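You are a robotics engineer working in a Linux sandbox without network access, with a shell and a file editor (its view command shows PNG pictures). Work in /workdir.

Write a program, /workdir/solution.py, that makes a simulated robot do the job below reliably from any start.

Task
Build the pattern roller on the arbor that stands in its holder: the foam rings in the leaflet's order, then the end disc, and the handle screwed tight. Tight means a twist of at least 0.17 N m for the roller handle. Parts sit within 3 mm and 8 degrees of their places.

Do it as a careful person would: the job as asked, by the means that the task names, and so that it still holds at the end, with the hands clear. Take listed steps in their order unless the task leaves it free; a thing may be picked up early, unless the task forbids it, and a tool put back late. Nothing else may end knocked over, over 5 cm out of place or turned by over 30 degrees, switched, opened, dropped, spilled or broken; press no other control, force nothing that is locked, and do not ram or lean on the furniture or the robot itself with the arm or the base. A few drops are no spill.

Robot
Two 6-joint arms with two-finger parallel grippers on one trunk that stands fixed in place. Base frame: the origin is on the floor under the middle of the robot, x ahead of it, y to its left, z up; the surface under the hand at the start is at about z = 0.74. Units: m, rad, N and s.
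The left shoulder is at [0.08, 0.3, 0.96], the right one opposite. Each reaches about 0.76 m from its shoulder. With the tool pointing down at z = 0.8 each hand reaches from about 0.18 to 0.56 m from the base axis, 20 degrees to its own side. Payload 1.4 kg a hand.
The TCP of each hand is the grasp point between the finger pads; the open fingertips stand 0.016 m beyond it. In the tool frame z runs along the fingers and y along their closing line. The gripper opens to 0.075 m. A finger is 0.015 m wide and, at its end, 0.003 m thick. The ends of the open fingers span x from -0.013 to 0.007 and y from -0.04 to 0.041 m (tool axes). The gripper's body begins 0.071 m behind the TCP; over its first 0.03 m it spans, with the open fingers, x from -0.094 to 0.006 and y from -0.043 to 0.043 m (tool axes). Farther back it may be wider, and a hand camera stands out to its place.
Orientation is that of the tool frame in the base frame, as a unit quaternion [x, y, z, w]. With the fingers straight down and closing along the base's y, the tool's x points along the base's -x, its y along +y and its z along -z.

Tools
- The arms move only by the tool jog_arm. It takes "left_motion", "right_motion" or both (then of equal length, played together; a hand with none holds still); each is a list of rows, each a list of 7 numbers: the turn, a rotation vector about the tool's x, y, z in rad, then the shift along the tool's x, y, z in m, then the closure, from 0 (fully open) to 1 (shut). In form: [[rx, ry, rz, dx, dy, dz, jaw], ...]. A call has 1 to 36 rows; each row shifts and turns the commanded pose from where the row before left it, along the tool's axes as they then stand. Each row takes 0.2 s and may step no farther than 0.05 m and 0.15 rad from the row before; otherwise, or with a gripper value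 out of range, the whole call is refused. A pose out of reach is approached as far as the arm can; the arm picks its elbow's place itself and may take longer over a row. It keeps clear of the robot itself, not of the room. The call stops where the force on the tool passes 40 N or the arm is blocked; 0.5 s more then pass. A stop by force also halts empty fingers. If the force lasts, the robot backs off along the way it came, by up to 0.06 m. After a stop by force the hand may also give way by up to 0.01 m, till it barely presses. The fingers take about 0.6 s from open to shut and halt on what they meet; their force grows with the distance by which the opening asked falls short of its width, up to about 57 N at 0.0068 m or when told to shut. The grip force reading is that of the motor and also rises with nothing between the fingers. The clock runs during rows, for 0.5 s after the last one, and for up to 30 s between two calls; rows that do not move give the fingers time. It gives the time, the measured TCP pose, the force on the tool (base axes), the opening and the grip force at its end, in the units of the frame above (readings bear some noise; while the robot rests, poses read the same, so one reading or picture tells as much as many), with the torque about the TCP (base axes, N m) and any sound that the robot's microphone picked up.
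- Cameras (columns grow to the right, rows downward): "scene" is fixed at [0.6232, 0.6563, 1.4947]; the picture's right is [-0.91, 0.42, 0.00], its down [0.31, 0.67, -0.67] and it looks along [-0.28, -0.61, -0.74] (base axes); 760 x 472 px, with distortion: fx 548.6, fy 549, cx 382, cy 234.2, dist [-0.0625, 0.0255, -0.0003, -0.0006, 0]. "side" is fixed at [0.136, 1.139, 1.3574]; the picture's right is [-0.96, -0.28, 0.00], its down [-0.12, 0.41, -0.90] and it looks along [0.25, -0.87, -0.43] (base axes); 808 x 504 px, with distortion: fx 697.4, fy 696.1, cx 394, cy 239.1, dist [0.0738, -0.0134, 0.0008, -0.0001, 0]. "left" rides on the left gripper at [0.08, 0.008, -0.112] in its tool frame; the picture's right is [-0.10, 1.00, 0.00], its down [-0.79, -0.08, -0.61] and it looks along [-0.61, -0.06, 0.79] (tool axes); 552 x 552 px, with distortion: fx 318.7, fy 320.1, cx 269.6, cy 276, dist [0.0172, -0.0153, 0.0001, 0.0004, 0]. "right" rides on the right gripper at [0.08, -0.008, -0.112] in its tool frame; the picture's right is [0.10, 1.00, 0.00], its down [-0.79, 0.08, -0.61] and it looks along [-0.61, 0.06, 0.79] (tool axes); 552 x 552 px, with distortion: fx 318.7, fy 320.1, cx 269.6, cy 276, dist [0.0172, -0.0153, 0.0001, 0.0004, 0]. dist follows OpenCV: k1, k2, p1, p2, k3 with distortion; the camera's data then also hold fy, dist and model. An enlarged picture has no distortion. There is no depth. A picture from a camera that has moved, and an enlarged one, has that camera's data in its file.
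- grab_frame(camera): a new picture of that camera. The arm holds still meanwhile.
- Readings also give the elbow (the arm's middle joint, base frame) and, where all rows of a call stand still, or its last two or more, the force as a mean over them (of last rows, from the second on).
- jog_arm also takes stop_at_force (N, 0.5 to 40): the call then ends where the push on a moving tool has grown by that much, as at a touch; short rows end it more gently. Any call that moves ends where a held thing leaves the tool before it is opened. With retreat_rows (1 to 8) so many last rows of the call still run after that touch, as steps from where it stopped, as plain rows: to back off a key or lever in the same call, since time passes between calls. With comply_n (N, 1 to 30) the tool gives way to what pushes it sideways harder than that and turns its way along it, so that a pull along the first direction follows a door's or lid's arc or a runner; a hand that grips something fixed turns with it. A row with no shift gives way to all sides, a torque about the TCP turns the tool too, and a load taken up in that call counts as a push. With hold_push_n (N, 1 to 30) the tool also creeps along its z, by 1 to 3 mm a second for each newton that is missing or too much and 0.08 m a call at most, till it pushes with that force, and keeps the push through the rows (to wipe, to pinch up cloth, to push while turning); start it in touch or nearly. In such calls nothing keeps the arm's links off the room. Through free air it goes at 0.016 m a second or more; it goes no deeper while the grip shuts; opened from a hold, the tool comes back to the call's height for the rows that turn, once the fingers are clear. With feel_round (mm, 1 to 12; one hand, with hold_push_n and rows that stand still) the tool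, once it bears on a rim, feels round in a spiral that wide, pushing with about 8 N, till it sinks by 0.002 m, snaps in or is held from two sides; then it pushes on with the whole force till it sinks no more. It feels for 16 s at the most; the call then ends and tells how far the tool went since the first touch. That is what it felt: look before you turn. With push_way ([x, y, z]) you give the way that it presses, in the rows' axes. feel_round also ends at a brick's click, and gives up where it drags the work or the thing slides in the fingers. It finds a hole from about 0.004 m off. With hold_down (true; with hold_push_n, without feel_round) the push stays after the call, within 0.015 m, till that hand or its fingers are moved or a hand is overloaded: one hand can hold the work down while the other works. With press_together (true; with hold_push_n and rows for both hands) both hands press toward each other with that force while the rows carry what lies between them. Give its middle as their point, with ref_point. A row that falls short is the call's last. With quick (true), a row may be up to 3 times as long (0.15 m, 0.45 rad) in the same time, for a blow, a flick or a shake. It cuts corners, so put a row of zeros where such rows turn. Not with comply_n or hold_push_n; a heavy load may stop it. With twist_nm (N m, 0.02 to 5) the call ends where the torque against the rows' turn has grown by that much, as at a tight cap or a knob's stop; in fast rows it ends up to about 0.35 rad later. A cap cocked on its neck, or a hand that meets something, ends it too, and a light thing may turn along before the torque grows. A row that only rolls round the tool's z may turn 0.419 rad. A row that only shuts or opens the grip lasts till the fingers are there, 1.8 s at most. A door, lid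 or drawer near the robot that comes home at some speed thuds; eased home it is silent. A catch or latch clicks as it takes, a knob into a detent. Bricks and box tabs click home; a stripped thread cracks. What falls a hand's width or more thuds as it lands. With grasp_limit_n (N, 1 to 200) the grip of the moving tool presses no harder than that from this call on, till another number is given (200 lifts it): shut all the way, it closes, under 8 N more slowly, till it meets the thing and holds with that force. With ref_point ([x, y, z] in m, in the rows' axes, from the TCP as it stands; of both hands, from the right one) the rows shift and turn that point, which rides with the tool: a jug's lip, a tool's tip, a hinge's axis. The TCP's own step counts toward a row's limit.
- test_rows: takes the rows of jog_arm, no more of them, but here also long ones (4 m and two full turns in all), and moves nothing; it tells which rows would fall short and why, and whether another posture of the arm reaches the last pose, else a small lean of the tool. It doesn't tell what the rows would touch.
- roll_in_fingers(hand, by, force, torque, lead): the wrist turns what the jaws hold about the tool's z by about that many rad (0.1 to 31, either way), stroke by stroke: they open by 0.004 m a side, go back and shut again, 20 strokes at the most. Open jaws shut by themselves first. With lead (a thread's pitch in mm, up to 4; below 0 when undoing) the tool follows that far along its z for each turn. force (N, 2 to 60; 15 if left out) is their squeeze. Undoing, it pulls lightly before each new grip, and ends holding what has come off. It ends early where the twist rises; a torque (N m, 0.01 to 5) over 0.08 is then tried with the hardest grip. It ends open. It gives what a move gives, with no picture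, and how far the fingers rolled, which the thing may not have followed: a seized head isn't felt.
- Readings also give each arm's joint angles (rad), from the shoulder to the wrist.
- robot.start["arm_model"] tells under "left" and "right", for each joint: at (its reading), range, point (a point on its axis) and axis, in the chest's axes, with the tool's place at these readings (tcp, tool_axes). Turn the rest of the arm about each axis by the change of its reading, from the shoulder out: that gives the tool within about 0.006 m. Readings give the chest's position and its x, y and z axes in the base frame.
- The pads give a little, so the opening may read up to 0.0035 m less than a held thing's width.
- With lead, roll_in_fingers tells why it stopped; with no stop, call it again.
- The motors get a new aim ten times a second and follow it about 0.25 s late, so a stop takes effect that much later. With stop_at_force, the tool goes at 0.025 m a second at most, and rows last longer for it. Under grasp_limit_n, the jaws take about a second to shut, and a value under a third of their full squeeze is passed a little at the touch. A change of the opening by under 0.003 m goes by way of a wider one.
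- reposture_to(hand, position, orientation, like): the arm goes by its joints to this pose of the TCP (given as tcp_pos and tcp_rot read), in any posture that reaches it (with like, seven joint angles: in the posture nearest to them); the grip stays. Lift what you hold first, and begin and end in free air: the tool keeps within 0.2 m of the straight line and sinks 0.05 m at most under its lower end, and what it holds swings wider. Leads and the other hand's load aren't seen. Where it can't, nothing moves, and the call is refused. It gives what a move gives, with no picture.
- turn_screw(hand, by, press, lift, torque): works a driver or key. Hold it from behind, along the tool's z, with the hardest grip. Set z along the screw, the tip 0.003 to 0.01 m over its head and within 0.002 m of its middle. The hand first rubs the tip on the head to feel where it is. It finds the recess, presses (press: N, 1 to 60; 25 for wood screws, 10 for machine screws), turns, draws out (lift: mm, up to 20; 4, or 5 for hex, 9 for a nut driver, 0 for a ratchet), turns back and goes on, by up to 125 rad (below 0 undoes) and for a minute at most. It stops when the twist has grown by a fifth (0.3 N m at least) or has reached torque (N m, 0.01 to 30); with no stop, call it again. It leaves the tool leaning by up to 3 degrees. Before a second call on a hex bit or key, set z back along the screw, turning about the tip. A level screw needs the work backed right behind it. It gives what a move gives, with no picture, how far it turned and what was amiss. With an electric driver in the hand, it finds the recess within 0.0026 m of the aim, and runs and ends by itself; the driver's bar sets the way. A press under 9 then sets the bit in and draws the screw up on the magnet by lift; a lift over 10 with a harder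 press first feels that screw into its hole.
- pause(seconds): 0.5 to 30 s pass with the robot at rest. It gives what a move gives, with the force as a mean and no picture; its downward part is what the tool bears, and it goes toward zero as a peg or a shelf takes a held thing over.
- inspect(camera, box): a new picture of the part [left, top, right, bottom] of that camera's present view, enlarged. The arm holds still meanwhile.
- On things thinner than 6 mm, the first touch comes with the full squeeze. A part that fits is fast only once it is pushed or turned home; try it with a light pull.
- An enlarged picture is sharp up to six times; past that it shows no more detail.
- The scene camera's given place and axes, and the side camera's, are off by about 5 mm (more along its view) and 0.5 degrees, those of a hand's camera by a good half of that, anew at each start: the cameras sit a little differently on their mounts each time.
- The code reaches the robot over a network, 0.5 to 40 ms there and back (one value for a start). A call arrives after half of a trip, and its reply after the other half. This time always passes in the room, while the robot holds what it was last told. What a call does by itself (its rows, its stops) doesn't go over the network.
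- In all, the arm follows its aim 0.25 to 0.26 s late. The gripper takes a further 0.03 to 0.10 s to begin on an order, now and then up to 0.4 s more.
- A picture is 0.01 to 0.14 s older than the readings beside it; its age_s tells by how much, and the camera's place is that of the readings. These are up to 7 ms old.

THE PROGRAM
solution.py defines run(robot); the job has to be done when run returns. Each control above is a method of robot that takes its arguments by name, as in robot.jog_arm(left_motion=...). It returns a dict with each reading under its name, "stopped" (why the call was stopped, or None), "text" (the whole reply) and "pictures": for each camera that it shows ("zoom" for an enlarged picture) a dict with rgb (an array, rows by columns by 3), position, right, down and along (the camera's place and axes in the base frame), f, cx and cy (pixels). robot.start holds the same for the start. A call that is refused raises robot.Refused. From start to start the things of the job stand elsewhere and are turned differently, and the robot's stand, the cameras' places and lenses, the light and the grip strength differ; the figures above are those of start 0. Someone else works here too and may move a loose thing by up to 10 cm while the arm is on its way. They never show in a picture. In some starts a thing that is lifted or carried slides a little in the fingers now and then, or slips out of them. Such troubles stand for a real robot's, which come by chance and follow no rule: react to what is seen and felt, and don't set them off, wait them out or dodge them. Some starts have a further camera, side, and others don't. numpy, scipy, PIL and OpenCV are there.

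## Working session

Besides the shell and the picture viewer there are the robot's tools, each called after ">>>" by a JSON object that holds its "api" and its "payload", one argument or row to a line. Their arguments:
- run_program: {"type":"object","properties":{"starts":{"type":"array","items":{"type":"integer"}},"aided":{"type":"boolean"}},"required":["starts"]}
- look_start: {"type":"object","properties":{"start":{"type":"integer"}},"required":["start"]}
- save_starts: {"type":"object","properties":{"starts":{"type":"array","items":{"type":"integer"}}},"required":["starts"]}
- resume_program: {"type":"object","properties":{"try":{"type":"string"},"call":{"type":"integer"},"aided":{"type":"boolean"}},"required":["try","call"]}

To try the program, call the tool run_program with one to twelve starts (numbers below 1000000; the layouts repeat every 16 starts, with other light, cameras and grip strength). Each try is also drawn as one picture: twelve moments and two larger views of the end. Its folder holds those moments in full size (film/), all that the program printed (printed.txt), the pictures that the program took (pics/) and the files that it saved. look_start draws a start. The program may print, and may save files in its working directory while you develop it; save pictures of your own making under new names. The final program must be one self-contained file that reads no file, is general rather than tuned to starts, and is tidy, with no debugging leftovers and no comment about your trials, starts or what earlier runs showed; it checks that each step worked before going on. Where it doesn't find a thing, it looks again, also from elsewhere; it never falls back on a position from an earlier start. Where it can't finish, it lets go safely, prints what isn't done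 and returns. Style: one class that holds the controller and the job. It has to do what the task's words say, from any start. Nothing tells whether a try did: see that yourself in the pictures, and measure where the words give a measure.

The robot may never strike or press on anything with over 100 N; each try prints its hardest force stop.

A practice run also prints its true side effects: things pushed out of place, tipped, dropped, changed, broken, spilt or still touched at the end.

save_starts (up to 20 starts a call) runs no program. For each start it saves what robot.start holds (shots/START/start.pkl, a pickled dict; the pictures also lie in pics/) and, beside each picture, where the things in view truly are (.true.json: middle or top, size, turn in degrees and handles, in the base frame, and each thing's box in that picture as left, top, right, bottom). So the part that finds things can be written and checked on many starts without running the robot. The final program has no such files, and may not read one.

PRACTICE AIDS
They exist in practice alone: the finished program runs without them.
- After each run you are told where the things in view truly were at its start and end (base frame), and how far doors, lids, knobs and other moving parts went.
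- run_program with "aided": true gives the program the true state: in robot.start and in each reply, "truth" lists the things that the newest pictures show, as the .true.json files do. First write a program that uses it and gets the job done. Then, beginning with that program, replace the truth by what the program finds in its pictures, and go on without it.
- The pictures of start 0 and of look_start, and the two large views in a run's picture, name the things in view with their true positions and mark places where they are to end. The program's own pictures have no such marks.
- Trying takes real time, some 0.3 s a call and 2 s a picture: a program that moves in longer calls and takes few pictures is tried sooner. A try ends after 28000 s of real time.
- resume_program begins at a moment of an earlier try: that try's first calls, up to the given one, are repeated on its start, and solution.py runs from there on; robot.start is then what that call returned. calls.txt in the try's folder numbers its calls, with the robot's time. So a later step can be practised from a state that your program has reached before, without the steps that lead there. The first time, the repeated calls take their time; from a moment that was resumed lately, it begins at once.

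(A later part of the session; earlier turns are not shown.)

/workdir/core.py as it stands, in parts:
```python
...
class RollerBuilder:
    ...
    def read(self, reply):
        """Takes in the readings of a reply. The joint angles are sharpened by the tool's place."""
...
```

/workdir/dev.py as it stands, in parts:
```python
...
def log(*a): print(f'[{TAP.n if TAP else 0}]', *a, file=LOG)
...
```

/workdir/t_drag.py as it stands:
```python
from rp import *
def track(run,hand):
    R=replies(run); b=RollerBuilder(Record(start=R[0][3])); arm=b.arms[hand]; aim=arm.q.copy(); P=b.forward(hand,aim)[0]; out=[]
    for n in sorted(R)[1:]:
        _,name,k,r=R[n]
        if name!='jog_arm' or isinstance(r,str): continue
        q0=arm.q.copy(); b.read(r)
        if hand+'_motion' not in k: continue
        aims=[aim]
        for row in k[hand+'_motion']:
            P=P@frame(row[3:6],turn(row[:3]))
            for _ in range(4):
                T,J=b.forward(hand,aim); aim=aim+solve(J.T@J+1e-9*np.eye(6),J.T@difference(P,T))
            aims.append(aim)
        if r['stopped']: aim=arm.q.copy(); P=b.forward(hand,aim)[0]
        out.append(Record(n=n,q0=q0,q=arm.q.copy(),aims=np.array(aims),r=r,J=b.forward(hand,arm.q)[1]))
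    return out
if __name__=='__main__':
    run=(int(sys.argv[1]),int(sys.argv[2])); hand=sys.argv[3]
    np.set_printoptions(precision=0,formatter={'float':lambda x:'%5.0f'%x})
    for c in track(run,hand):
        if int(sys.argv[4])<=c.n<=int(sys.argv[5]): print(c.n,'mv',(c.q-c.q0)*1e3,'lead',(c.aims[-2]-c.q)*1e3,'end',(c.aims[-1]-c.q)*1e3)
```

>>> {"api": "run_program", "payload": {
  "starts": [13,14,3,9,11,4,2,5,6,7,8,10],
  "aided": true
}}

```text
start 13: the program ran to its end; ended at 945 s after 413 calls; force stops 0; side effects: none; picture: runs/013_start13/film.png
truly, at the start (base frame, m): dotted ring middle [0.376, -0.05, 0.748], turned 67.0 degrees; ribbed ring middle [0.547, -0.147, 0.748], turned 12.0 degrees; diamond pattern ring middle [0.689, -0.072, 0.748], turned -32.0 degrees; striped ring middle [0.656, 0.035, 0.748], turned 142.0 degrees; diamond pattern ring middle [0.423, -0.277, 0.748], turned -116.0 degrees; ribbed ring middle [0.552, 0.242, 0.748], turned -23.0 degrees; dotted ring middle [0.384, 0.17, 0.748], turned 80.0 degrees; end disc middle [0.704, 0.143, 0.745], turned 145.0 degrees; roller handle middle [0.534, 0.138, 0.77], turned -113.0 degrees; roller arbor middle [0.56, 0.0, 0.847], turned -90.0 degrees; ball castor middle [0.5, -0.354, 0.759], turned 90.0 degrees; white spacer block middle [0.555, 0.457, 0.762], turned -90.0 degrees; black saddle block middle [0.555, 0.515, 0.752], turned -90.0 degrees; red clamp block middle [0.555, 0.399, 0.751], turned -90.0 degrees; bed rest middle [0.555, 0.34, 0.763], turned 0.0 degrees; ball castor middle [0.5, -0.41, 0.759], turned 90.0 degrees
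truly, at the end (base frame, m): dotted ring middle [0.56, 0.0, 0.915], turned -10.0 degrees; ribbed ring middle [0.56, 0.001, 0.835], turned -4.0 degrees; diamond pattern ring middle [0.56, 0.0, 0.883], turned -7.0 degrees; striped ring middle [0.56, 0.0, 0.867], turned 172.0 degrees; diamond pattern ring middle [0.56, 0.0, 0.851], turned -95.0 degrees; ribbed ring middle [0.56, 0.0, 0.899], turned -98.0 degrees; dotted ring middle [0.56, 0.0, 0.819], turned -4.0 degrees; end disc middle [0.56, 0.0, 0.928], turned 137.0 degrees; roller handle middle [0.56, 0.0, 0.963], turned -143.0 degrees; white spacer block middle [0.555, 0.457, 0.762], turned -90.0 degrees; black saddle block middle [0.555, 0.515, 0.752], turned -90.0 degrees; red clamp block middle [0.555, 0.399, 0.751], turned -90.0 degrees; ball castor middle [0.5, -0.466, 0.759], turned 90.0 degrees; bed rest middle [0.555, 0.34, 0.763], turned 0.0 degrees; ball castor middle [0.5, -0.41, 0.759], turned 90.0 degrees; baren sole middle [0.55, -0.6, 0.784], turned -90.0 degrees
The roller is built and its handle is tight.

start 14: the program ran to its end; ended at 764 s after 334 calls; force stops 0; side effects: none; picture: runs/013_start14/film.png
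truly, at the start (base frame, m): dotted ring middle [0.414, -0.512, 0.748], turned 110.0 degrees; ribbed ring middle [0.387, -0.597, 0.748], turned -59.0 degrees; diamond pattern ring middle [0.446, -0.084, 0.748], turned 48.0 degrees; striped ring middle [0.43, -0.233, 0.748], turned 94.0 degrees; diamond pattern ring middle [0.549, -0.484, 0.748], turned -10.0 degrees; ribbed ring middle [0.582, -0.053, 0.748], turned -46.0 degrees; dotted ring middle [0.67, -0.198, 0.748], turned -5.0 degrees; end disc middle [0.651, -0.353, 0.745], turned -87.0 degrees; roller handle middle [0.576, -0.293, 0.77], turned -176.0 degrees; roller arbor middle [0.502, -0.361, 0.847], turned -135.0 degrees; ball castor middle [0.209, -0.569, 0.759], turned 45.0 degrees; ball castor middle [0.17, -0.608, 0.759], turned 45.0 degrees; ball castor middle [0.232, -0.631, 0.759], turned 45.0 degrees; ball castor middle [0.13, -0.648, 0.759], turned 45.0 degrees; ball castor middle [0.192, -0.67, 0.759], turned 45.0 degrees
truly, at the end (base frame, m): dotted ring middle [0.503, -0.361, 0.819], turned 132.0 degrees; ribbed ring middle [0.502, -0.361, 0.835], turned -49.0 degrees; diamond pattern ring middle [0.502, -0.361, 0.851], turned 42.0 degrees; striped ring middle [0.502, -0.361, 0.867], turned 42.0 degrees; diamond pattern ring middle [0.502, -0.36, 0.883], turned 41.0 degrees; ribbed ring middle [0.502, -0.36, 0.899], turned -51.0 degrees; dotted ring middle [0.502, -0.361, 0.915], turned -53.0 degrees; end disc middle [0.502, -0.36, 0.928], turned -76.0 degrees; roller handle middle [0.502, -0.361, 0.963], turned -108.0 degrees; ball castor middle [0.209, -0.569, 0.759], turned 45.0 degrees; ball castor middle [0.232, -0.631, 0.759], turned 45.0 degrees; ball castor middle [0.17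, -0.608, 0.759], turned 45.0 degrees; roller arbor middle [0.502, -0.361, 0.847], turned -138.0 degrees; ball castor middle [0.192, -0.67, 0.759], turned 45.0 degrees; ball castor middle [0.13, -0.648, 0.759], turned 45.0 degrees; baren sole middle [0.071, -0.778, 0.784], turned -135.0 degrees
The roller is built and its handle is tight.

start 3: the program ran to its end; ended at 849 s after 369 calls; force stops 0; side effects: none; picture: runs/013_start3/film.png
truly, at the start (base frame, m): dotted ring middle [0.363, 0.109, 0.748], turned 106.0 degrees; ribbed ring middle [0.639, -0.015, 0.748], turned -41.0 degrees; diamond pattern ring middle [0.31, 0.396, 0.748], turned -7.0 degrees; striped ring middle [0.692, 0.084, 0.748], turned -58.0 degrees; diamond pattern ring middle [0.434, 0.08, 0.748], turned -6.0 degrees; ribbed ring middle [0.568, 0.223, 0.748], turned 162.0 degrees; dotted ring middle [0.485, 0.409, 0.748], turned 156.0 degrees; end disc middle [0.684, 0.268, 0.745], turned 103.0 degrees; roller handle middle [0.527, 0.016, 0.77], turned 137.0 degrees; ball castor middle [0.45, -0.316, 0.759], turned 90.0 degrees; ball castor middle [0.45, -0.26, 0.759], turned 90.0 degrees; ball castor middle [0.45, -0.204, 0.759], turned 90.0 degrees; ball castor middle [0.51, -0.288, 0.759], turned 90.0 degrees; ball castor middle [0.51, -0.232, 0.759], turned 90.0 degrees; baren sole middle [0.5, -0.45, 0.784], turned -90.0 degrees; roller arbor middle [0.51, 0.15, 0.847], turned -90.0 degrees
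truly, at the end (base frame, m): dotted ring middle [0.51, 0.15, 0.915], turned 80.0 degrees; ribbed ring middle [0.51, 0.15, 0.899], turned -7.0 degrees; diamond pattern ring middle [0.51, 0.15, 0.851], turned -96.0 degrees; striped ring middle [0.51, 0.15, 0.867], turned -97.0 degrees; diamond pattern ring middle [0.51, 0.15, 0.883], turned -7.0 degrees; ribbed ring middle [0.51, 0.15, 0.835], turned 85.0 degrees; dotted ring middle [0.51, 0.15, 0.819], turned 86.0 degrees; end disc middle [0.511, 0.15, 0.928], turned 75.0 degrees; roller handle middle [0.51, 0.15, 0.963], turned 106.0 degrees; bed rest middle [0.505, 0.49, 0.763], turned 0.0 degrees; red clamp block middle [0.505, 0.549, 0.751], turned -90.0 degrees; white spacer block middle [0.505, 0.607, 0.762], turned -90.0 degrees; ball castor middle [0.45, -0.316, 0.759], turned 90.0 degrees; black saddle block middle [0.505, 0.665, 0.752], turned -90.0 degrees; baren sole middle [0.5, -0.45, 0.784], turned -90.0 degrees; hand wheel middle [0.603, 0.523, 0.774], turned -180.0 degrees
Trouble: something is in the left hand's way
The roller is built and its handle is tight.

start 9: the program ran to its end; ended at 869 s after 395 calls; force stops 0; side effects: none; picture: runs/013_start9/film.png
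truly, at the start (base frame, m): dotted ring middle [0.539, 0.149, 0.748], turned 5.0 degrees; ribbed ring middle [0.599, 0.068, 0.748], turned 12.0 degrees; diamond pattern ring middle [0.59, 0.245, 0.748], turned -106.0 degrees; striped ring middle [0.584, -0.024, 0.748], turned 41.0 degrees; diamond pattern ring middle [0.485, -0.193, 0.748], turned -83.0 degrees; ribbed ring middle [0.368, 0.267, 0.748], turned 106.0 degrees; dotted ring middle [0.444, -0.027, 0.748], turned -13.0 degrees; end disc middle [0.706, -0.145, 0.745], turned -54.0 degrees; roller handle middle [0.401, -0.145, 0.77], turned 119.0 degrees; ball castor middle [0.45, -0.304, 0.759], turned 90.0 degrees; white spacer block middle [0.505, 0.507, 0.762], turned -90.0 degrees; roller arbor middle [0.51, 0.05, 0.847], turned -90.0 degrees; bed rest middle [0.505, 0.39, 0.763], turned 0.0 degrees; red clamp block middle [0.505, 0.449, 0.751], turned -90.0 degrees; ball castor middle [0.45, -0.36, 0.759], turned 90.0 degrees; black saddle block middle [0.505, 0.565, 0.752], turned -90.0 degrees
truly, at the end (base frame, m): dotted ring middle [0.51, 0.05, 0.819], turned -3.0 degrees; ribbed ring middle [0.51, 0.05, 0.899], turned -7.0 degrees; diamond pattern ring middle [0.51, 0.051, 0.851], turned -94.0 degrees; striped ring middle [0.51, 0.05, 0.867], turned -5.0 degrees; diamond pattern ring middle [0.51, 0.05, 0.883], turned -6.0 degrees; ribbed ring middle [0.51, 0.05, 0.835], turned 87.0 degrees; dotted ring middle [0.51, 0.05, 0.915], turned -98.0 degrees; end disc middle [0.511, 0.051, 0.928], turned -47.0 degrees; roller handle middle [0.51, 0.05, 0.963], turned 105.0 degrees; ball castor middle [0.45, -0.416, 0.759], turned 90.0 degrees; ball castor middle [0.45, -0.36, 0.759], turned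 90.0 degrees; white spacer block middle [0.505, 0.507, 0.762], turned -90.0 degrees; red clamp block middle [0.505, 0.449, 0.751], turned -90.0 degrees; bed rest middle [0.505, 0.39, 0.763], turned 0.0 degrees; baren sole middle [0.5, -0.55, 0.784], turned -90.0 degrees; ball castor middle [0.45, -0.304, 0.759], turned 90.0 degrees
The roller is built and its handle is tight.

start 11: the program ran to its end; ended at 926 s after 428 calls; force stops 0; side effects: none; picture: runs/013_start11/film.png
truly, at the start (base frame, m): dotted ring middle [0.482, 0.044, 0.748], turned -137.0 degrees; ribbed ring middle [0.39, 0.169, 0.748], turned -156.0 degrees; diamond pattern ring middle [0.498, 0.295, 0.748], turned -129.0 degrees; striped ring middle [0.598, -0.051, 0.748], turned 125.0 degrees; diamond pattern ring middle [0.586, 0.293, 0.748], turned 121.0 degrees; ribbed ring middle [0.54, 0.415, 0.748], turned 167.0 degrees; dotted ring middle [0.385, 0.403, 0.748], turned 105.0 degrees; end disc middle [0.385, 0.015, 0.745], turned -64.0 degrees; roller handle middle [0.569, 0.071, 0.77], turned -18.0 degrees; ball castor middle [0.45, -0.316, 0.759], turned 90.0 degrees; ball castor middle [0.45, -0.26, 0.759], turned 90.0 degrees; ball castor middle [0.45, -0.204, 0.759], turned 90.0 degrees; ball castor middle [0.51, -0.288, 0.759], turned 90.0 degrees; ball castor middle [0.51, -0.232, 0.759], turned 90.0 degrees; baren sole middle [0.5, -0.45, 0.784], turned -90.0 degrees; roller arbor middle [0.51, 0.15, 0.847], turned -90.0 degrees
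truly, at the end (base frame, m): dotted ring middle [0.51, 0.15, 0.915], turned -100.0 degrees; ribbed ring middle [0.51, 0.15, 0.835], turned 175.0 degrees; diamond pattern ring middle [0.51, 0.15, 0.883], turned 173.0 degrees; striped ring middle [0.51, 0.15, 0.867], turned 84.0 degrees; diamond pattern ring middle [0.51, 0.15, 0.851], turned 84.0 degrees; ribbed ring middle [0.51, 0.15, 0.899], turned 82.0 degrees; dotted ring middle [0.51, 0.15, 0.819], turned 86.0 degrees; end disc middle [0.51, 0.15, 0.928], turned -50.0 degrees; roller handle middle [0.51, 0.15, 0.963], turned -11.0 degrees; baren sole middle [0.5, -0.45, 0.784], turned -90.0 degrees; ball castor middle [0.45, -0.316, 0.759], turned 90.0 degrees; ball castor middle [0.45, -0.26, 0.759], turned 90.0 degrees; ball castor middle [0.51, -0.288, 0.759], turned 90.0 degrees; ball castor middle [0.45, -0.204, 0.759], turned 90.0 degrees; ball castor middle [0.51, -0.232, 0.759], turned 90.0 degrees
The roller is built and its handle is tight.

start 4: the program ran to its end; ended at 336 s after 145 calls; force stops 0; side effects: none; picture: runs/013_start4/film.png
truly, at the start (base frame, m): dotted ring middle [0.549, 0.361, 0.748], turned -112.0 degrees; ribbed ring middle [0.276, -0.171, 0.748], turned 163.0 degrees; diamond pattern ring middle [0.196, 0.212, 0.748], turned -44.0 degrees; striped ring middle [0.381, 0.048, 0.748], turned -137.0 degrees; diamond pattern ring middle [0.58, -0.177, 0.748], turned 94.0 degrees; ribbed ring middle [0.315, 0.324, 0.748], turned -39.0 degrees; dotted ring middle [0.292, 0.169, 0.748], turned -155.0 degrees; end disc middle [0.529, 0.236, 0.745], turned -48.0 degrees; roller handle middle [0.449, 0.045, 0.77], turned 20.0 degrees; ball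 castor middle [0.4, -0.31, 0.759], turned 90.0 degrees; ball castor middle [0.4, -0.254, 0.759], turned 90.0 degrees; ball castor middle [0.4, -0.366, 0.759], turned 90.0 degrees; ball castor middle [0.46, -0.282, 0.759], turned 90.0 degrees; ball castor middle [0.46, -0.338, 0.759], turned 90.0 degrees; baren sole middle [0.45, -0.5, 0.784], turned -90.0 degrees; roller arbor middle [0.46, 0.1, 0.847], turned -90.0 degrees
truly, at the end (base frame, m): dotted ring middle [0.461, 0.1, 0.819], turned 180.0 degrees; ribbed ring middle [0.276, -0.171, 0.748], turned 163.0 degrees; diamond pattern ring middle [0.196, 0.212, 0.748], turned -44.0 degrees; striped ring middle [0.46, 0.1, 0.867], turned 180.0 degrees; diamond pattern ring middle [0.46, 0.1, 0.851], turned 180.0 degrees; ribbed ring middle [0.46, 0.1, 0.835], turned 0.0 degrees; dotted ring middle [0.292, 0.169, 0.748], turned -155.0 degrees; end disc middle [0.529, 0.236, 0.745], turned -48.0 degrees; roller handle middle [0.449, 0.045, 0.77], turned 20.0 degrees; ball castor middle [0.4, -0.366, 0.759], turned 90.0 degrees; bed rest middle [0.455, 0.44, 0.763], turned 0.0 degrees; baren sole middle [0.45, -0.5, 0.784], turned -90.0 degrees; red clamp block middle [0.455, 0.499, 0.751], turned -90.0 degrees; white spacer block middle [0.455, 0.557, 0.762], turned -90.0 degrees; ball castor middle [0.4, -0.31, 0.759], turned 90.0 degrees; black saddle block middle [0.455, 0.615, 0.752], turned -90.0 degrees
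Trouble: the diamond ring 2 is out of reach
Trouble: the diamond ring 2 is out of reach
Trouble: the diamond ring 2 is out of reach
Trouble: the diamond ring 2 is out of reach
Trouble: the diamond ring 2 is out of reach
Not done: putting on the diamond part, putting on the ribbed part, putting on the dotted part, putting on the disc part, putting on the handle part, tightening the handle

start 2: the program ran to its end; ended at 679 s after 291 calls; force stops 0; side effects: none; picture: runs/013_start2/film.png
truly, at the start (base frame, m): dotted ring middle [0.6, -0.126, 0.748], turned -56.0 degrees; ribbed ring middle [0.496, -0.26, 0.748], turned 24.0 degrees; diamond pattern ring middle [0.373, 0.114, 0.748], turned -179.0 degrees; striped ring middle [0.46, -0.095, 0.748], turned -25.0 degrees; diamond pattern ring middle [0.589, -0.039, 0.748], turned -144.0 degrees; ribbed ring middle [0.393, 0.012, 0.748], turned -173.0 degrees; dotted ring middle [0.266, -0.091, 0.748], turned -81.0 degrees; end disc middle [0.342, -0.08, 0.745], turned -16.0 degrees; roller handle middle [0.495, -0.189, 0.77], turned -33.0 degrees; roller arbor middle [0.46, 0.0, 0.847], turned -90.0 degrees; ball castor middle [0.4, -0.354, 0.759], turned 90.0 degrees; ball castor middle [0.4, -0.41, 0.759], turned 90.0 degrees; ball castor middle [0.46, -0.382, 0.759], turned 90.0 degrees; ball castor middle [0.4, -0.466, 0.759], turned 90.0 degrees; ball castor middle [0.46, -0.438, 0.759], turned 90.0 degrees; bed rest middle [0.455, 0.34, 0.763], turned 0.0 degrees
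truly, at the end (base frame, m): dotted ring middle [0.46, 0.0, 0.819], turned 91.0 degrees; ribbed ring middle [0.46, 0.0, 0.835], turned 91.0 degrees; diamond pattern ring middle [0.46, 0.0, 0.851], turned -179.0 degrees; striped ring middle [0.284, 0.062, 0.748], turned -27.0 degrees; diamond pattern ring middle [0.589, -0.039, 0.748], turned -144.0 degrees; ribbed ring middle [0.393, 0.012, 0.748], turned -173.0 degrees; dotted ring middle [0.266, -0.091, 0.748], turned -81.0 degrees; end disc middle [0.342, -0.08, 0.745], turned -16.0 degrees; roller handle middle [0.495, -0.189, 0.77], turned -33.0 degrees; white spacer block middle [0.455, 0.457, 0.762], turned -90.0 degrees; black saddle block middle [0.455, 0.515, 0.752], turned -90.0 degrees; red clamp block middle [0.455, 0.399, 0.751], turned -90.0 degrees; bed rest middle [0.455, 0.34, 0.763], turned 0.0 degrees; hand wheel middle [0.553, 0.373, 0.774], turned -180.0 degrees; thumb nut middle [0.55, 0.453, 0.747], turned 90.0 degrees; thumb nut middle [0.55, 0.515, 0.747], turned 90.0 degrees
Trouble: something is in the right hand's way
Trouble: something is in the right hand's way
Trouble: something is in the right hand's way
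Trouble: something is in the right hand's way
Trouble: something is in the right hand's way
Trouble: the right arm has no clear way
Trouble: the right arm has no clear way
Trouble: the right arm has no clear way
Not done: putting on the striped part, putting on the diamond part, putting on the ribbed part, putting on the dotted part, putting on the disc part, putting on the handle part, tightening the handle

start 5: the program ran to its end; ended at 744 s after 312 calls; force stops 0; side effects: none; picture: runs/013_start5/film.png
truly, at the start (base frame, m): dotted ring middle [0.369, -0.09, 0.748], turned 106.0 degrees; ribbed ring middle [0.533, 0.041, 0.748], turned -180.0 degrees; diamond pattern ring middle [0.471, 0.158, 0.748], turned -65.0 degrees; striped ring middle [0.574, -0.205, 0.748], turned 26.0 degrees; diamond pattern ring middle [0.241, -0.043, 0.748], turned -166.0 degrees; ribbed ring middle [0.392, 0.207, 0.748], turned 155.0 degrees; dotted ring middle [0.512, 0.268, 0.748], turned 152.0 degrees; end disc middle [0.485, -0.046, 0.745], turned 14.0 degrees; roller handle middle [0.552, -0.023, 0.77], turned -88.0 degrees; roller arbor middle [0.46, 0.05, 0.847], turned -90.0 degrees; bed rest middle [0.455, 0.39, 0.763], turned 0.0 degrees; ball castor middle [0.4, -0.304, 0.759], turned 90.0 degrees; ball castor middle [0.4, -0.36, 0.759], turned 90.0 degrees; red clamp block middle [0.455, 0.449, 0.751], turned -90.0 degrees; ball castor middle [0.46, -0.332, 0.759], turned 90.0 degrees; hand wheel middle [0.553, 0.423, 0.774], turned -180.0 degrees
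truly, at the end (base frame, m): dotted ring middle [0.46, 0.05, 0.819], turned 87.0 degrees; ribbed ring middle [0.46, 0.05, 0.899], turned 172.0 degrees; diamond pattern ring middle [0.46, 0.05, 0.851], turned -94.0 degrees; striped ring middle [0.46, 0.05, 0.867], turned 85.0 degrees; diamond pattern ring middle [0.46, 0.05, 0.883], turned -97.0 degrees; ribbed ring middle [0.46, 0.05, 0.835], turned 177.0 degrees; dotted ring middle [0.46, 0.05, 0.915], turned 81.0 degrees; end disc middle [0.46, 0.05, 0.928], turned -12.0 degrees; roller handle middle [0.46, 0.05, 0.963], turned -77.0 degrees; ball castor middle [0.4, -0.416, 0.759], turned 90.0 degrees; ball castor middle [0.4, -0.36, 0.759], turned 90.0 degrees; white spacer block middle [0.455, 0.507, 0.762], turned -90.0 degrees; red clamp block middle [0.455, 0.449, 0.751], turned -90.0 degrees; ball castor middle [0.4, -0.304, 0.759], turned 90.0 degrees; bed rest middle [0.455, 0.39, 0.763], turned 0.0 degrees; black saddle block middle [0.455, 0.565, 0.752], turned -90.0 degrees
The roller is built and its handle is tight.

start 6: the program ran to its end; ended at 1465 s after 791 calls; force stops 0; side effects: none; picture: runs/013_start6/film.png
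truly, at the start (base frame, m): dotted ring middle [0.257, -0.229, 0.748], turned -62.0 degrees; ribbed ring middle [0.584, -0.266, 0.748], turned 152.0 degrees; diamond pattern ring middle [0.564, 0.02, 0.748], turned 30.0 degrees; striped ring middle [0.602, -0.062, 0.748], turned -137.0 degrees; diamond pattern ring middle [0.263, -0.316, 0.748], turned 137.0 degrees; ribbed ring middle [0.245, 0.07, 0.748], turned 153.0 degrees; dotted ring middle [0.425, -0.175, 0.748], turned 150.0 degrees; end disc middle [0.363, -0.283, 0.745], turned 115.0 degrees; roller handle middle [0.355, -0.039, 0.77], turned -103.0 degrees; bed rest middle [0.455, 0.29, 0.763], turned 0.0 degrees; red clamp block middle [0.455, 0.349, 0.751], turned -90.0 degrees; ball castor middle [0.4, -0.404, 0.759], turned 90.0 degrees; white spacer block middle [0.455, 0.407, 0.762], turned -90.0 degrees; roller arbor middle [0.46, -0.05, 0.847], turned -90.0 degrees; ball castor middle [0.4, -0.46, 0.759], turned 90.0 degrees; hand wheel middle [0.553, 0.323, 0.774], turned -180.0 degrees
truly, at the end (base frame, m): dotted ring middle [0.46, -0.05, 0.915], turned -9.0 degrees; ribbed ring middle [0.46, -0.05, 0.835], turned 176.0 degrees; diamond pattern ring middle [0.46, -0.05, 0.851], turned -4.0 degrees; striped ring middle [0.46, -0.05, 0.867], turned -95.0 degrees; diamond pattern ring middle [0.46, -0.05, 0.883], turned -96.0 degrees; ribbed ring middle [0.46, -0.05, 0.899], turned -8.0 degrees; dotted ring middle [0.46, -0.05, 0.819], turned 177.0 degrees; end disc middle [0.46, -0.049, 0.928], turned 133.0 degrees; roller handle middle [0.46, -0.05, 0.963], turned -69.0 degrees; ball castor middle [0.4, -0.46, 0.759], turned 90.0 degrees; ball castor middle [0.4, -0.516, 0.759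], turned 90.0 degrees; ball castor middle [0.4, -0.404, 0.759], turned 90.0 degrees; ball castor middle [0.46, -0.488, 0.759], turned 90.0 degrees; ball castor middle [0.46, -0.432, 0.759], turned 90.0 degrees; baren sole middle [0.45, -0.65, 0.784], turned -90.0 degrees; white spacer block middle [0.455, 0.407, 0.762], turned -90.0 degrees
Trouble: something is in the left hand's way
The roller is built and its handle is tight.

start 7: the program ran to its end; ended at 3559 s after 2078 calls; force stops 2, the hardest at 50 N; side effects: baren castor1 tipped; baren castor2 tipped; baren castor1 was pushed out of place; baren castor2 was pushed out of place; picture: runs/013_start7/film.png
truly, at the start (base frame, m): dotted ring middle [0.478, -0.126, 0.748], turned 144.0 degrees; ribbed ring middle [0.584, -0.181, 0.748], turned -24.0 degrees; diamond pattern ring middle [0.583, 0.114, 0.748], turned 171.0 degrees; striped ring middle [0.564, -0.042, 0.748], turned 157.0 degrees; diamond pattern ring middle [0.477, -0.281, 0.748], turned 18.0 degrees; ribbed ring middle [0.53, 0.217, 0.748], turned -84.0 degrees; dotted ring middle [0.371, 0.141, 0.748], turned -66.0 degrees; end disc middle [0.344, -0.054, 0.745], turned -82.0 degrees; roller handle middle [0.318, -0.113, 0.77], turned 171.0 degrees; roller arbor middle [0.46, -0.05, 0.847], turned -90.0 degrees; bed rest middle [0.455, 0.29, 0.763], turned 0.0 degrees; ball castor middle [0.4, -0.404, 0.759], turned 90.0 degrees; red clamp block middle [0.455, 0.349, 0.751], turned -90.0 degrees; ball castor middle [0.46, -0.432, 0.759], turned 90.0 degrees; ball castor middle [0.4, -0.46, 0.759], turned 90.0 degrees; hand wheel middle [0.553, 0.323, 0.774], turned -180.0 degrees
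truly, at the end (base frame, m): dotted ring middle [0.46, -0.05, 0.915], turned 90.0 degrees; ribbed ring middle [0.461, -0.05, 0.835], turned 0.0 degrees; diamond pattern ring middle [0.46, -0.05, 0.883], turned 180.0 degrees; striped ring middle [0.461, -0.05, 0.867], turned 180.0 degrees; diamond pattern ring middle [0.46, -0.05, 0.851], turned 90.0 degrees; ribbed ring middle [0.46, -0.05, 0.899], turned 180.0 degrees; dotted ring middle [0.46, -0.05, 0.819], turned -91.0 degrees; end disc middle [0.461, -0.049, 0.928], turned -42.0 degrees; roller handle middle [0.369, -0.089, 0.752], turned 84.0 degrees; ball castor middle [0.4, -0.404, 0.759], turned 90.0 degrees; ball castor middle [0.427, -0.48, 0.774], turned -17.0 degrees; ball castor middle [0.414, -0.518, 0.774], turned 41.0 degrees; ball castor middle [0.459, -0.43, 0.759], turned 124.0 degrees; ball castor middle [0.46, -0.488, 0.759], turned 90.0 degrees; baren sole middle [0.45, -0.65, 0.784], turned -90.0 degrees; white spacer block middle [0.455, 0.407, 0.762], turned -90.0 degrees
Trouble: the dotted ring 2 does not go onto the arbor
Trouble: the ribbed ring 1 does not go onto the arbor
Trouble: something is in the right hand's way
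Trouble: the right arm was stopped: stopped in row 3 (right hand): the force on the tool passed its limit at 40 N (the readings are from after the stop); the commanded pose is now the measured one
Trouble: something is in the right hand's way
Trouble: a pose is out of the right arm's reach
Trouble: the right arm was stopped: stopped in row 3 (right hand): the force on the tool passed its limit at 50 N (the readings are from after the stop); the commanded pose is now the measured one
Trouble: the handle was not found
Trouble: the right arm has no clear way
Not done: putting on the handle part, tightening the handle

start 8: the program ran to its end; ended at 853 s after 360 calls; force stops 0; side effects: none; picture: runs/013_start8/film.png
truly, at the start (base frame, m): dotted ring middle [0.486, 0.309, 0.748], turned 8.0 degrees; ribbed ring middle [0.496, 0.179, 0.748], turned -111.0 degrees; diamond pattern ring middle [0.376, 0.029, 0.748], turned -76.0 degrees; striped ring middle [0.621, -0.085, 0.748], turned 74.0 degrees; diamond pattern ring middle [0.342, 0.152, 0.748], turned -34.0 degrees; ribbed ring middle [0.396, 0.285, 0.748], turned 36.0 degrees; dotted ring middle [0.495, -0.106, 0.748], turned -21.0 degrees; end disc middle [0.36, -0.161, 0.745], turned 15.0 degrees; roller handle middle [0.631, 0.002, 0.77], turned -118.0 degrees; ball castor middle [0.45, -0.416, 0.759], turned 90.0 degrees; ball castor middle [0.45, -0.36, 0.759], turned 90.0 degrees; roller arbor middle [0.51, 0.05, 0.847], turned -90.0 degrees; ball castor middle [0.45, -0.304, 0.759], turned 90.0 degrees; ball castor middle [0.51, -0.388, 0.759], turned 90.0 degrees; baren sole middle [0.5, -0.55, 0.784], turned -90.0 degrees; ball castor middle [0.51, -0.332, 0.759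], turned 90.0 degrees
truly, at the end (base frame, m): dotted ring middle [0.51, 0.05, 0.915], turned -10.0 degrees; ribbed ring middle [0.51, 0.05, 0.899], turned -98.0 degrees; diamond pattern ring middle [0.51, 0.05, 0.851], turned -95.0 degrees; striped ring middle [0.51, 0.05, 0.867], turned 84.0 degrees; diamond pattern ring middle [0.51, 0.05, 0.883], turned -7.0 degrees; ribbed ring middle [0.51, 0.05, 0.835], turned -5.0 degrees; dotted ring middle [0.51, 0.05, 0.819], turned -4.0 degrees; end disc middle [0.51, 0.05, 0.928], turned 35.0 degrees; roller handle middle [0.51, 0.05, 0.963], turned -82.0 degrees; ball castor middle [0.45, -0.416, 0.759], turned 90.0 degrees; ball castor middle [0.45, -0.36, 0.759], turned 90.0 degrees; white spacer block middle [0.505, 0.507, 0.762], turned -90.0 degrees; baren sole middle [0.5, -0.55, 0.784], turned -90.0 degrees; ball castor middle [0.45, -0.304, 0.759], turned 90.0 degrees; red clamp block middle [0.505, 0.449, 0.751], turned -90.0 degrees; bed rest middle [0.505, 0.39, 0.763], turned 0.0 degrees
The roller is built and its handle is tight.

start 10: the program ran to its end; ended at 766 s after 342 calls; force stops 0; side effects: none; picture: runs/013_start10/film.png
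truly, at the start (base frame, m): dotted ring middle [0.53, 0.284, 0.748], turned 120.0 degrees; ribbed ring middle [0.45, 0.231, 0.748], turned 70.0 degrees; diamond pattern ring middle [0.619, 0.195, 0.748], turned 163.0 degrees; striped ring middle [0.637, -0.126, 0.748], turned 84.0 degrees; diamond pattern ring middle [0.364, 0.05, 0.748], turned 165.0 degrees; ribbed ring middle [0.266, 0.189, 0.748], turned 89.0 degrees; dotted ring middle [0.609, 0.076, 0.748], turned 20.0 degrees; end disc middle [0.291, 0.061, 0.745], turned 50.0 degrees; roller handle middle [0.409, -0.049, 0.77], turned -95.0 degrees; ball castor middle [0.4, -0.31, 0.759], turned 90.0 degrees; ball castor middle [0.4, -0.254, 0.759], turned 90.0 degrees; ball castor middle [0.4, -0.366, 0.759], turned 90.0 degrees; ball castor middle [0.46, -0.282, 0.759], turned 90.0 degrees; ball castor middle [0.46, -0.338, 0.759], turned 90.0 degrees; baren sole middle [0.45, -0.5, 0.784], turned -90.0 degrees; roller arbor middle [0.46, 0.1, 0.847], turned -90.0 degrees
truly, at the end (base frame, m): dotted ring middle [0.46, 0.1, 0.819], turned 86.0 degrees; ribbed ring middle [0.46, 0.1, 0.835], turned 87.0 degrees; diamond pattern ring middle [0.46, 0.1, 0.851], turned 177.0 degrees; striped ring middle [0.46, 0.1, 0.867], turned 87.0 degrees; diamond pattern ring middle [0.46, 0.1, 0.883], turned 175.0 degrees; ribbed ring middle [0.46, 0.1, 0.899], turned -6.0 degrees; dotted ring middle [0.46, 0.1, 0.915], turned -7.0 degrees; end disc middle [0.46, 0.1, 0.928], turned 75.0 degrees; roller handle middle [0.46, 0.1, 0.963], turned -51.0 degrees; ball castor middle [0.4, -0.366, 0.759], turned 90.0 degrees; baren sole middle [0.45, -0.5, 0.784], turned -90.0 degrees; bed rest middle [0.455, 0.44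, 0.763], turned 0.0 degrees; red clamp block middle [0.455, 0.499, 0.751], turned -90.0 degrees; white spacer block middle [0.455, 0.557, 0.762], turned -90.0 degrees; ball castor middle [0.4, -0.31, 0.759], turned 90.0 degrees; ball castor middle [0.46, -0.338, 0.759], turned 90.0 degrees
The roller is built and its handle is tight.
```

```bash
cd /workdir && cat > summ.py <<'E'
import sys,glob,re,os
for d in sorted(glob.glob(f'/workdir/runs/{int(sys.argv[1]):03d}_*'),key=lambda d:int(d.split('start')[1])):
    L=open(d+'/log.txt').read()
    parts=re.split(r'\[\d+\] >> fetch ',L)[1:]
    print(os.path.basename(d),(re.findall(r'\[\d+\] END.*',L) or ['-'])[0],'| lineups',' '.join(f"{p[:3]}{p.count('>> line_up')}"+'d'*p.count('>> set_down')+'p'*(p.count('>> pick')-1)+'h'*p.count('>> hunt') for p in parts))
    if len(sys.argv)>2:
        for l in re.findall(r'STROKE .*',L)[-2:]: print('     ',l[:150])
E
python3 summ.py 13 1
```

```text
013_start2 [291] END 210 MB t=679.0 real=1018 cpu=219 | lineups dot0 dot1d dot1 rib1d rib1 dia1 str0d str0ph str0ph str0 str0
013_start3 [369] END 215 MB t=848.6 real=1413 cpu=280 | lineups dot1 rib1 dia1 str0 str2 dia2 rib2 dot2 dis1 han1
      STROKE 38 -> -83 0.03 [-0.01, 0.0, -0.01, 0.07, 0.05, 0.07, 0.14, 0.14] [-0.5, -0.3, 0.0] 0.0234
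      STROKE 37 -> 14 0.03 [0.28, 0.32, 0.44, 0.43] [0.7, -1.6, 0.0] 0.0234
013_start4 [145] END 215 MB t=335.6 real=539 cpu=97 | lineups dot1 rib5 dia1 str1 dia0 dia0 dia0 dia0 dia0
013_start5 [312] END 207 MB t=744.2 real=1122 cpu=100 | lineups dot1 rib1 dia1 str1 dia1 rib1 dot1 dis1 han1
      STROKE 23 -> -96 0.02 [0.03, 0.0, 0.01, 0.03, 0.07, 0.13, 0.24, 0.26, 0.31] [-1.0, -1.0, -0.5] 0.0235
      STROKE 24 -> 9 0.02 [0.48, 0.53] [0.1, -2.3, 0.3] 0.0235
013_start6 [791] END 205 MB t=1464.7 real=1779 cpu=161 | lineups dot3 rib1 dia2 str3 dia1 rib1 dot0 dot7 dis1 han1
      STROKE 87 -> -31 0.01 [-0.02, -0.01, 0.0, -0.02, 0.0, 0.14, 0.3, 0.33, 0.31, 0.39] [-3.2, -3.1, -0.1] 0.0235
      STROKE -269 -> 77 0.01 [0.48, 0.6] [1.9, -0.2, -0.3] 0.0238
013_start7 [2078] END 227 MB t=3558.7 real=3332 cpu=487 | lineups dot10d dot4 rib10d rib0d rib0 rib2 dia1 str1 dia1 rib1 dot2 dis1 han0pppphhhh han0pppphhhh han0h han0h han0h
013_start8 [360] END 204 MB t=852.9 real=1266 cpu=134 | lineups dot1 rib2 dia1 str1 dia1 rib1 dot1 dis1 han1dp
      STROKE 27 -> -93 0.02 [0.01, 0.02, 0.03, 0.06, 0.01, 0.03, 0.18, 0.22] [-11.7, 0.6, -0.4] 0.0235
      STROKE 27 -> 5 0.02 [0.29, 0.34, 0.44, 0.44] [1.7, -2.5, 0.9] 0.0235
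013_start9 [395] END 209 MB t=868.8 real=1206 cpu=135 | lineups dot4 rib1 dia1 str4 dia3 rib1 dot1 dis1 han1
      STROKE 26 -> -93 0.02 [0.07, -0.02, 0.06, 0.02, 0.08, 0.07, 0.16, 0.2] [-6.2, 0.4, 0.0] 0.0234
      STROKE 27 -> 12 0.02 [0.41, 0.44] [2.3, -4.2, 0.6] 0.0238
013_start10 [342] END 205 MB t=766.3 real=1137 cpu=116 | lineups dot1 rib1 dia1 str2 dia2 rib2 dot1 dis1 han1
      STROKE 29 -> -91 0.03 [0.02, 0.06, 0.07, 0.08, 0.05, 0.04, -0.01, 0.02] [1.6, -0.9, 0.4] 0.0234
      STROKE 29 -> -83 0.03 [0.05, 0.07, 0.04, 0.06, 0.12, 0.21, 0.32, 0.3, 0.39, 0.46] [0.7, -2.0, -0.1] 0.0234
013_start11 [428] END 207 MB t=926.5 real=1313 cpu=165 | lineups dot1 rib2 dia1 str1 dia7 rib2 dot2 dis1 han1dp
      STROKE 37 -> -83 0.03 [0.07, 0.03, 0.03, 0.02, 0.08, 0.06, 0.17, 0.2] [4.8, 0.2, 1.9] 0.0233
      STROKE 38 -> 16 0.03 [0.31, 0.33, 0.48, 0.48] [-0.8, -1.4, 0.7] 0.0235
013_start13 [413] END 204 MB t=945.2 real=1352 cpu=123 | lineups dot1 rib1 dia1 str1 dia2 rib1 dot1 dis1 han1
      STROKE -5 -> -66 0.03 [0.04, 0.03, 0.06, 0.1] [0.2, 0.2, -0.2] 0.0234
      STROKE -5 -> -55 0.03 [0.1, 0.23, 0.25, 0.26, 0.38, 0.44] [2.4, -2.4, 1.5] 0.0236
013_start14 [334] END 217 MB t=764.1 real=1135 cpu=127 | lineups dot1 rib1 dia1 str1 dia3 rib2 dot1 dis1 han1
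      STROKE 48 -> -70 0.04 [0.03, 0.04, 0.05, 0.05, 0.1, 0.16, 0.33, 0.32, 0.36, 0.42] [0.8, -0.3, 0.1] 0.0236
      STROKE 52 -> 37 0.04 [0.59, 0.54] [3.6, -2.4, 2.9] 0.0238
```

```bash
cd /workdir && cat > lg <<'E'
#!/bin/bash
# lg run start from to [exclude]
awk -F'[][]' -v a=$3 -v b=$4 '$2>=a && $2<=b' /workdir/runs/$(printf %03d $1)_start$2/log.txt | grep -v -E "${5:-moved}" | sed -E 's/  +/ /g; s/ t=.*//' | cut -c1-150
E
chmod +x lg; ./lg 13 7 24 62 'moved|obs'; python3 t_drag.py 13 7 right 0 50;  python3 t_drag.py 13 7 left 0 50
```

```text
[24] travel right 1 err [15.4 -1.5 0.0 -0.0 1.8 0.0] [-6.4 4.8 0.6] mv [-15.2 1.6 0.0 0.0 0.0 0.0]
[25] travel right 1 err [14.0 -1.3 0.1 0.1 -3.7 -0.0] [-6.6 4.8 0.5] mv [-15.9 1.5 0.0 0.0 -3.2 0.0]
[26] travel right 1 err [16.4 -1.2 0.0 -0.1 0.1 -0.1] [-7.1 5.2 0.5] mv [-15.2 1.3 0.0 0.0 0.0 0.0]
[27] travel right 1 err [15.6 -0.2 -0.1 0.0 -3.4 0.1] [-7.3 5.2 0.0] mv [-15.0 0.0 0.0 0.0 4.1 0.0]
[28] travel right 1 err [15.2 -1.2 0.1 -0.1 -1.0 0.1] [-6.7 5.0 0.5] mv [-16.6 1.4 0.0 0.0 0.0 0.0]
[29] travel right 1 err [15.5 -1.0 0.0 -0.1 0.0 -0.0] [-6.8 5.0 0.4] mv [-15.5 1.2 0.0 0.0 0.0 0.0]
[31] travel right 4 err [ 5.7 -2.2 7.7 -5.9 -0.1 -0.5] [-2.8 1.3 -0.9] mv 
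[32] >> mount right
[32] >> bring right
[33] travel right 3 err [13.4 -5.4 0.4 -2.0 -0.8 -0.1] [-3.3 5.6 2.4] mv 
[36] seen rel [-0.2 -0.4 0.2] [ 7.1 1.5 233.5] F [-2.5, -2.1, -2.1] [0.03, -0.07, 0.02] w 0.0461 17.4
[37] travel right 2 err [12.8 -5.6 5.1 2.0 -1.6 -1.2] [-4.7 4.4 0.7] mv 
[38] travel right 1 err [13.0 8.3 -0.1 2.8 1.1 0.1] [-3.6 4.7 -4.0] mv [-13.7 2.3 0.0 -6.7 0.0 0.0]
[39] travel right 1 err [13.4 -2.9 -0.2 0.7 -1.3 -0.0] [-3.6 5.5 1.3] mv [-12.4 -8.3 0.0 -2.7 0.0 0.0]
[40] travel right 1 err [13.4 -2.8 0.1 0.0 0.2 -0.1] [-3.4 5.3 1.1] mv [-14.0 3.0 0.0 0.0 0.0 0.0]
[41] travel right 1 err [13.2 -2.6 0.1 -0.0 0.2 0.1] [-3.3 5.2 1.1] mv [-13.4 2.7 0.0 0.0 0.0 0.0]
[42] travel right 1 err [13.4 -2.4 0.1 0.0 -0.3 -0.1] [-3.4 5.4 1.0] mv [-13.1 2.6 0.0 0.0 0.0 0.0]
[43] travel right 1 err [13.2 -2.3 0.1 0.0 0.2 0.1] [-3.3 5.2 0.9] mv [-13.5 2.4 0.0 0.0 0.0 0.0]
[44] travel right 1 err [13.2 -2.0 -0.0 -0.2 -0.0 0.0] [-3.3 5.3 0.9] mv [-13.1 2.2 0.0 0.0 0.0 0.0]
[45] travel right 1 err [13.7 -2.0 0.0 -0.1 -0.3 -0.1] [-3.5 5.5 0.8] mv [-13.2 2.1 0.0 0.0 0.0 0.0]
[45] >> line_up right 0.182 4.71238898038469 (0.025, 0.0013, 0.0025)
[46] travel right 3 err [ 13.7 -14.8 -3.4 3.7 0.9 3.0] [-3.4 5.6 7.4] mv 
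[47] travel right 1 err [13.9 1.4 -0.2 0.2 -0.0 -2.0] [-3.4 5.5 -0.7] mv [-13.9 16.1 0.0 0.0 0.0 -2.9]
[48] travel right 1 err [13.6 0.2 0.8 -1.6 0.0 -0.0] [-3.3 5.5 -0.4] mv [-13.6 -1.5 0.0 0.0 0.0 0.0]
[49] travel right 1 err [11.7 1.5 -2.3 1.9 -2.1 -0.1] [-3.0 5.0 -0.2] mv [-13.6 0.0 0.0 0.0 0.0 0.0]
[50] travel right 1 err [12.5 -0.1 -0.1 -0.1 0.0 -0.0] [-3.1 5.0 -0.0] mv [-12.6 0.0 0.0 0.0 0.0 0.0]
[51] travel right 1 err [12.5 0.0 0.0 0.0 0.0 0.0] [-3.1 5.0 -0.1] mv [-12.5 0.0 0.0 0.0 0.0 0.0]
[52] travel right 1 err [12.4 0.0 -0.1 -0.1 0.0 -0.0] [-3.1 5.0 -0.1] mv [-12.5 0.0 0.0 0.0 0.0 0.0]
[53] travel right 1 err [12.3 -0.1 -0.0 0.1 0.0 -0.0] [-3.1 4.9 -0.0] mv [-12.4 0.0 0.0 0.0 0.0 0.0]
[54] travel right 1 err [12.7 -1.0 0.5 -0.0 -0.1 0.1] [-3.3 5.1 0.2] mv [-12.3 0.0 0.0 0.0 0.0 0.0]
[55] seen rel [-0.3 -0.2 0.3] [ 4.2 2.1 185.5] F [-0.1, 0.3, -0.8] [-0.02, -0.01, -0.02] w 0.0461 17.1
[56] travel right 1 err [10.2 1.1 0.0 0.2 0.5 1.6] [-2.6 4.0 -0.6] mv [-9.4 -1.3 0.0 0.0 0.0 -3.6]
[57] travel right 1 err [10.3 1.0 -0.0 0.0 -0.2 0.1] [-2.6 4.1 -0.5] mv [-10.2 -1.2 0.0 0.0 0.0 0.0]
[58] travel right 1 err [10.4 -0.0 0.5 -1.5 -0.0 0.0] [-2.4 4.3 -0.1] mv [-10.4 0.0 0.0 0.0 0.0 0.0]
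[59] travel right 1 err [10.5 0.0 -0.5 1.4 0.0 1.8] [-2.8 4.1 -0.0] mv [-10.4 0.0 0.0 0.0 0.0 0.0]
[60] travel right 1 err [10.4 0.0 -0.0 -0.0 -0.1 0.1] [-2.6 4.2 -0.1] mv [-10.4 0.0 0.0 0.0 0.0 -3.2]
[61] travel right 1 err [10.4 0.0 0.0 0.0 0.0 0.0] [-2.6 4.2 -0.1] mv [-10.4 0.0 0.0 0.0 0.0 0.0]
[62] travel right 1 err [10.2 -0.1 -0.1 -0.1 0.1 -0.0] [-2.5 4.1 0.0] mv [-10.4 0.0 0.0 0.0 0.0 0.0]
1 mv [-1968  -766   870  -483    37  -466] lead [  -11   -17    21   -27    -9   -10] end [   -4    -1     2    -5   -24     5]
9 mv [ 2062   689  -899   252   -32    12] lead [   10    21   -26    26     3    11] end [    3    -3    -5     3    18    -3]
11 mv [  220   204    81  -238   349   758] lead [   10    25    13   -26    23    15] end [    2    -3    -7    -3     8     0]
13 mv [ -552  -167   310  -223  -822 -1585] lead [  -12   -25    16   -25   -23   -20] end [   -3     1    -5    -1    -7    -6]
15 mv [-1717  -725   510   202   478   817] lead [  -24   -17    19    25    26    20] end [  -15    -2    -1     1     9     5]
16 mv [ 2470  1268 -1087  -274    12    12] lead [  -23   -65    12   -13    14     5] end [  -23    26   -33   -28    14     5]
17 mv [   -3   256  -135   -53    -0     0] lead [  -20    40   -33   -20    14     5] end [  -30     6   -12     4    -5   -11]
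19 mv [  -14    63    45  -101    -7   -14] lead [  -32    36    12   -27   -21    -8] end [  -22    -0   -10    -3    -2     8]
21 mv [    2    29    27   -58    -0     7] lead [  -31    38     5   -23   -23    16] end [  -20     2   -16     1    -4     2]
22 mv [   -0    -4     0    -7     0    -0] lead [  -32   -35    -7   -25   -24     2] end [  -20     2    -7    -1    -4     2]
23 mv [   -2     0     0     0    -2    -0] lead [  -31    37    -7     0   -22     2] end [  -19     1    -7     0    -2     2]
24 mv [    0     0     0    -0     2     0] lead [  -31    37    -7     0    -3     2] end [  -19     1    -7     0    -3     2]
25 mv [   -2     0     0     0    -7    -0] lead [  -30    37    -7    -0   -18     2] end [  -18     1    -7    -0     3     2]
26 mv [    1     0     0    -0     0    -0] lead [  -33    37    -7     0    -1     2] end [  -20     0    -7     0    -1     2]
27 mv [    1    -0    -0     0     1     0] lead [  -33    -0    -7     0    22     2] end [  -20    -0    -7     0     2     2]
28 mv [   -1     0     0    -0    -1     0] lead [  -32    37    -7     0     1     2] end [  -20     0    -7     0     1     2]
29 mv [    0     0     0    -0     0    -0] lead [  -33    37    -7     0    -0     2] end [  -20     0    -7     0    -0     2]
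30 mv [   -1    -0    -0     0     1    -0] lead [  -19     1    -7     0    -1     2] end [  -19     1    -7     0    -1     2]
31 mv [    4   -93   -70   162    -1    -2] lead [  -23   -34   -35    30     1   -12] end [  -10     2   -15     6     1     2]
33 mv [ -407  -347   -82   437    -6   -22] lead [  -31    38   -30   -22   -20   -13] end [  -18     5    -9     4     1     2]
37 mv [    0   -21    98   -67    -1   -11] lead [  -29   -26     8   -25     1   -12] end [  -16     7   -13    -1     1     3]
38 mv [   -1    11    -0    -4     1     0] lead [  -30    26    -9   -27    -1     2] end [  -17    -7    -9    -2    -1     2]
39 mv [    1   -11    -0    -2    -1    -0] lead [  -31   -28    -9   -26     1     2] end [  -18     5    -9    -0     1     2]
40 mv [   -1     0     0     0     0    -0] lead [  -31    37    -9     0    -0     2] end [  -18     5    -9     0    -0     2]
41 mv [   -0     0     0    -0     0     0] lead [  -31    37    -9     0    -0     2] end [  -18     5    -9     0    -0     2]
42 mv [    0     0     0     0    -0    -0] lead [  -31    37    -9     0     0     2] end [  -18     5    -9     0     0     2]
43 mv [   -0     0     0     0     0     0] lead [  -31    37    -9     0    -0     2] end [  -18     5    -9     0    -0     2]
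44 mv [    0     0    -0    -0    -0     0] lead [  -31    37    -9     0    -0     2] end [  -18     5    -9     0    -0     2]
45 mv [    0     0     0    -0    -0    -0] lead [  -31    37    -9     0     0     2] end [  -18     5    -9     0     0     2]
46 mv [    2   -27   139  -134     3     5] lead [  -31   -14    15   -29    19    13] end [  -18    18    -6    -3    -2    -2]
47 mv [   -0    18    -0     0    -0    -5] lead [  -31    33    -8    -1    -0   -11] end [  -18     2    -8    -1    -0     4]
48 mv [    0    -1     1    -2     0    -0] lead [  -31   -27    -9     1    -0     2] end [  -18     4    -9     1    -0     2]
49 mv [   -2     2    -2     2    -2    -0] lead [  -29     2    -6    -2     2     2] end [  -16     2    -6    -2     2     2]
50 mv [   -0    -0    -0    -0     0    -0] lead [  -30     4    -8    -0    -0     2] end [  -17     4    -8    -0    -0     2]
2 mv [   20   117  -262  -244   -42  -611] lead [    8    20   -18   -21   -20   -18] end [    1    -7     1     1    -5    -3]
4 mv [ -201   150   131  -255  -350  -742] lead [   -7    23    13   -22   -18   -17] end [    0    -6    -5     1    -2    -1]
6 mv [  492   -94   235  -209   813  1527] lead [    8   -33    12   -16    20    18] end [    1    -4    -6     7     4     2]
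8 mv [-1710  -536   375   220  -436  -862] lead [  -11   -22    13    19   -19   -16] end [   -4    -1    -5    -2    -2    -0]
```

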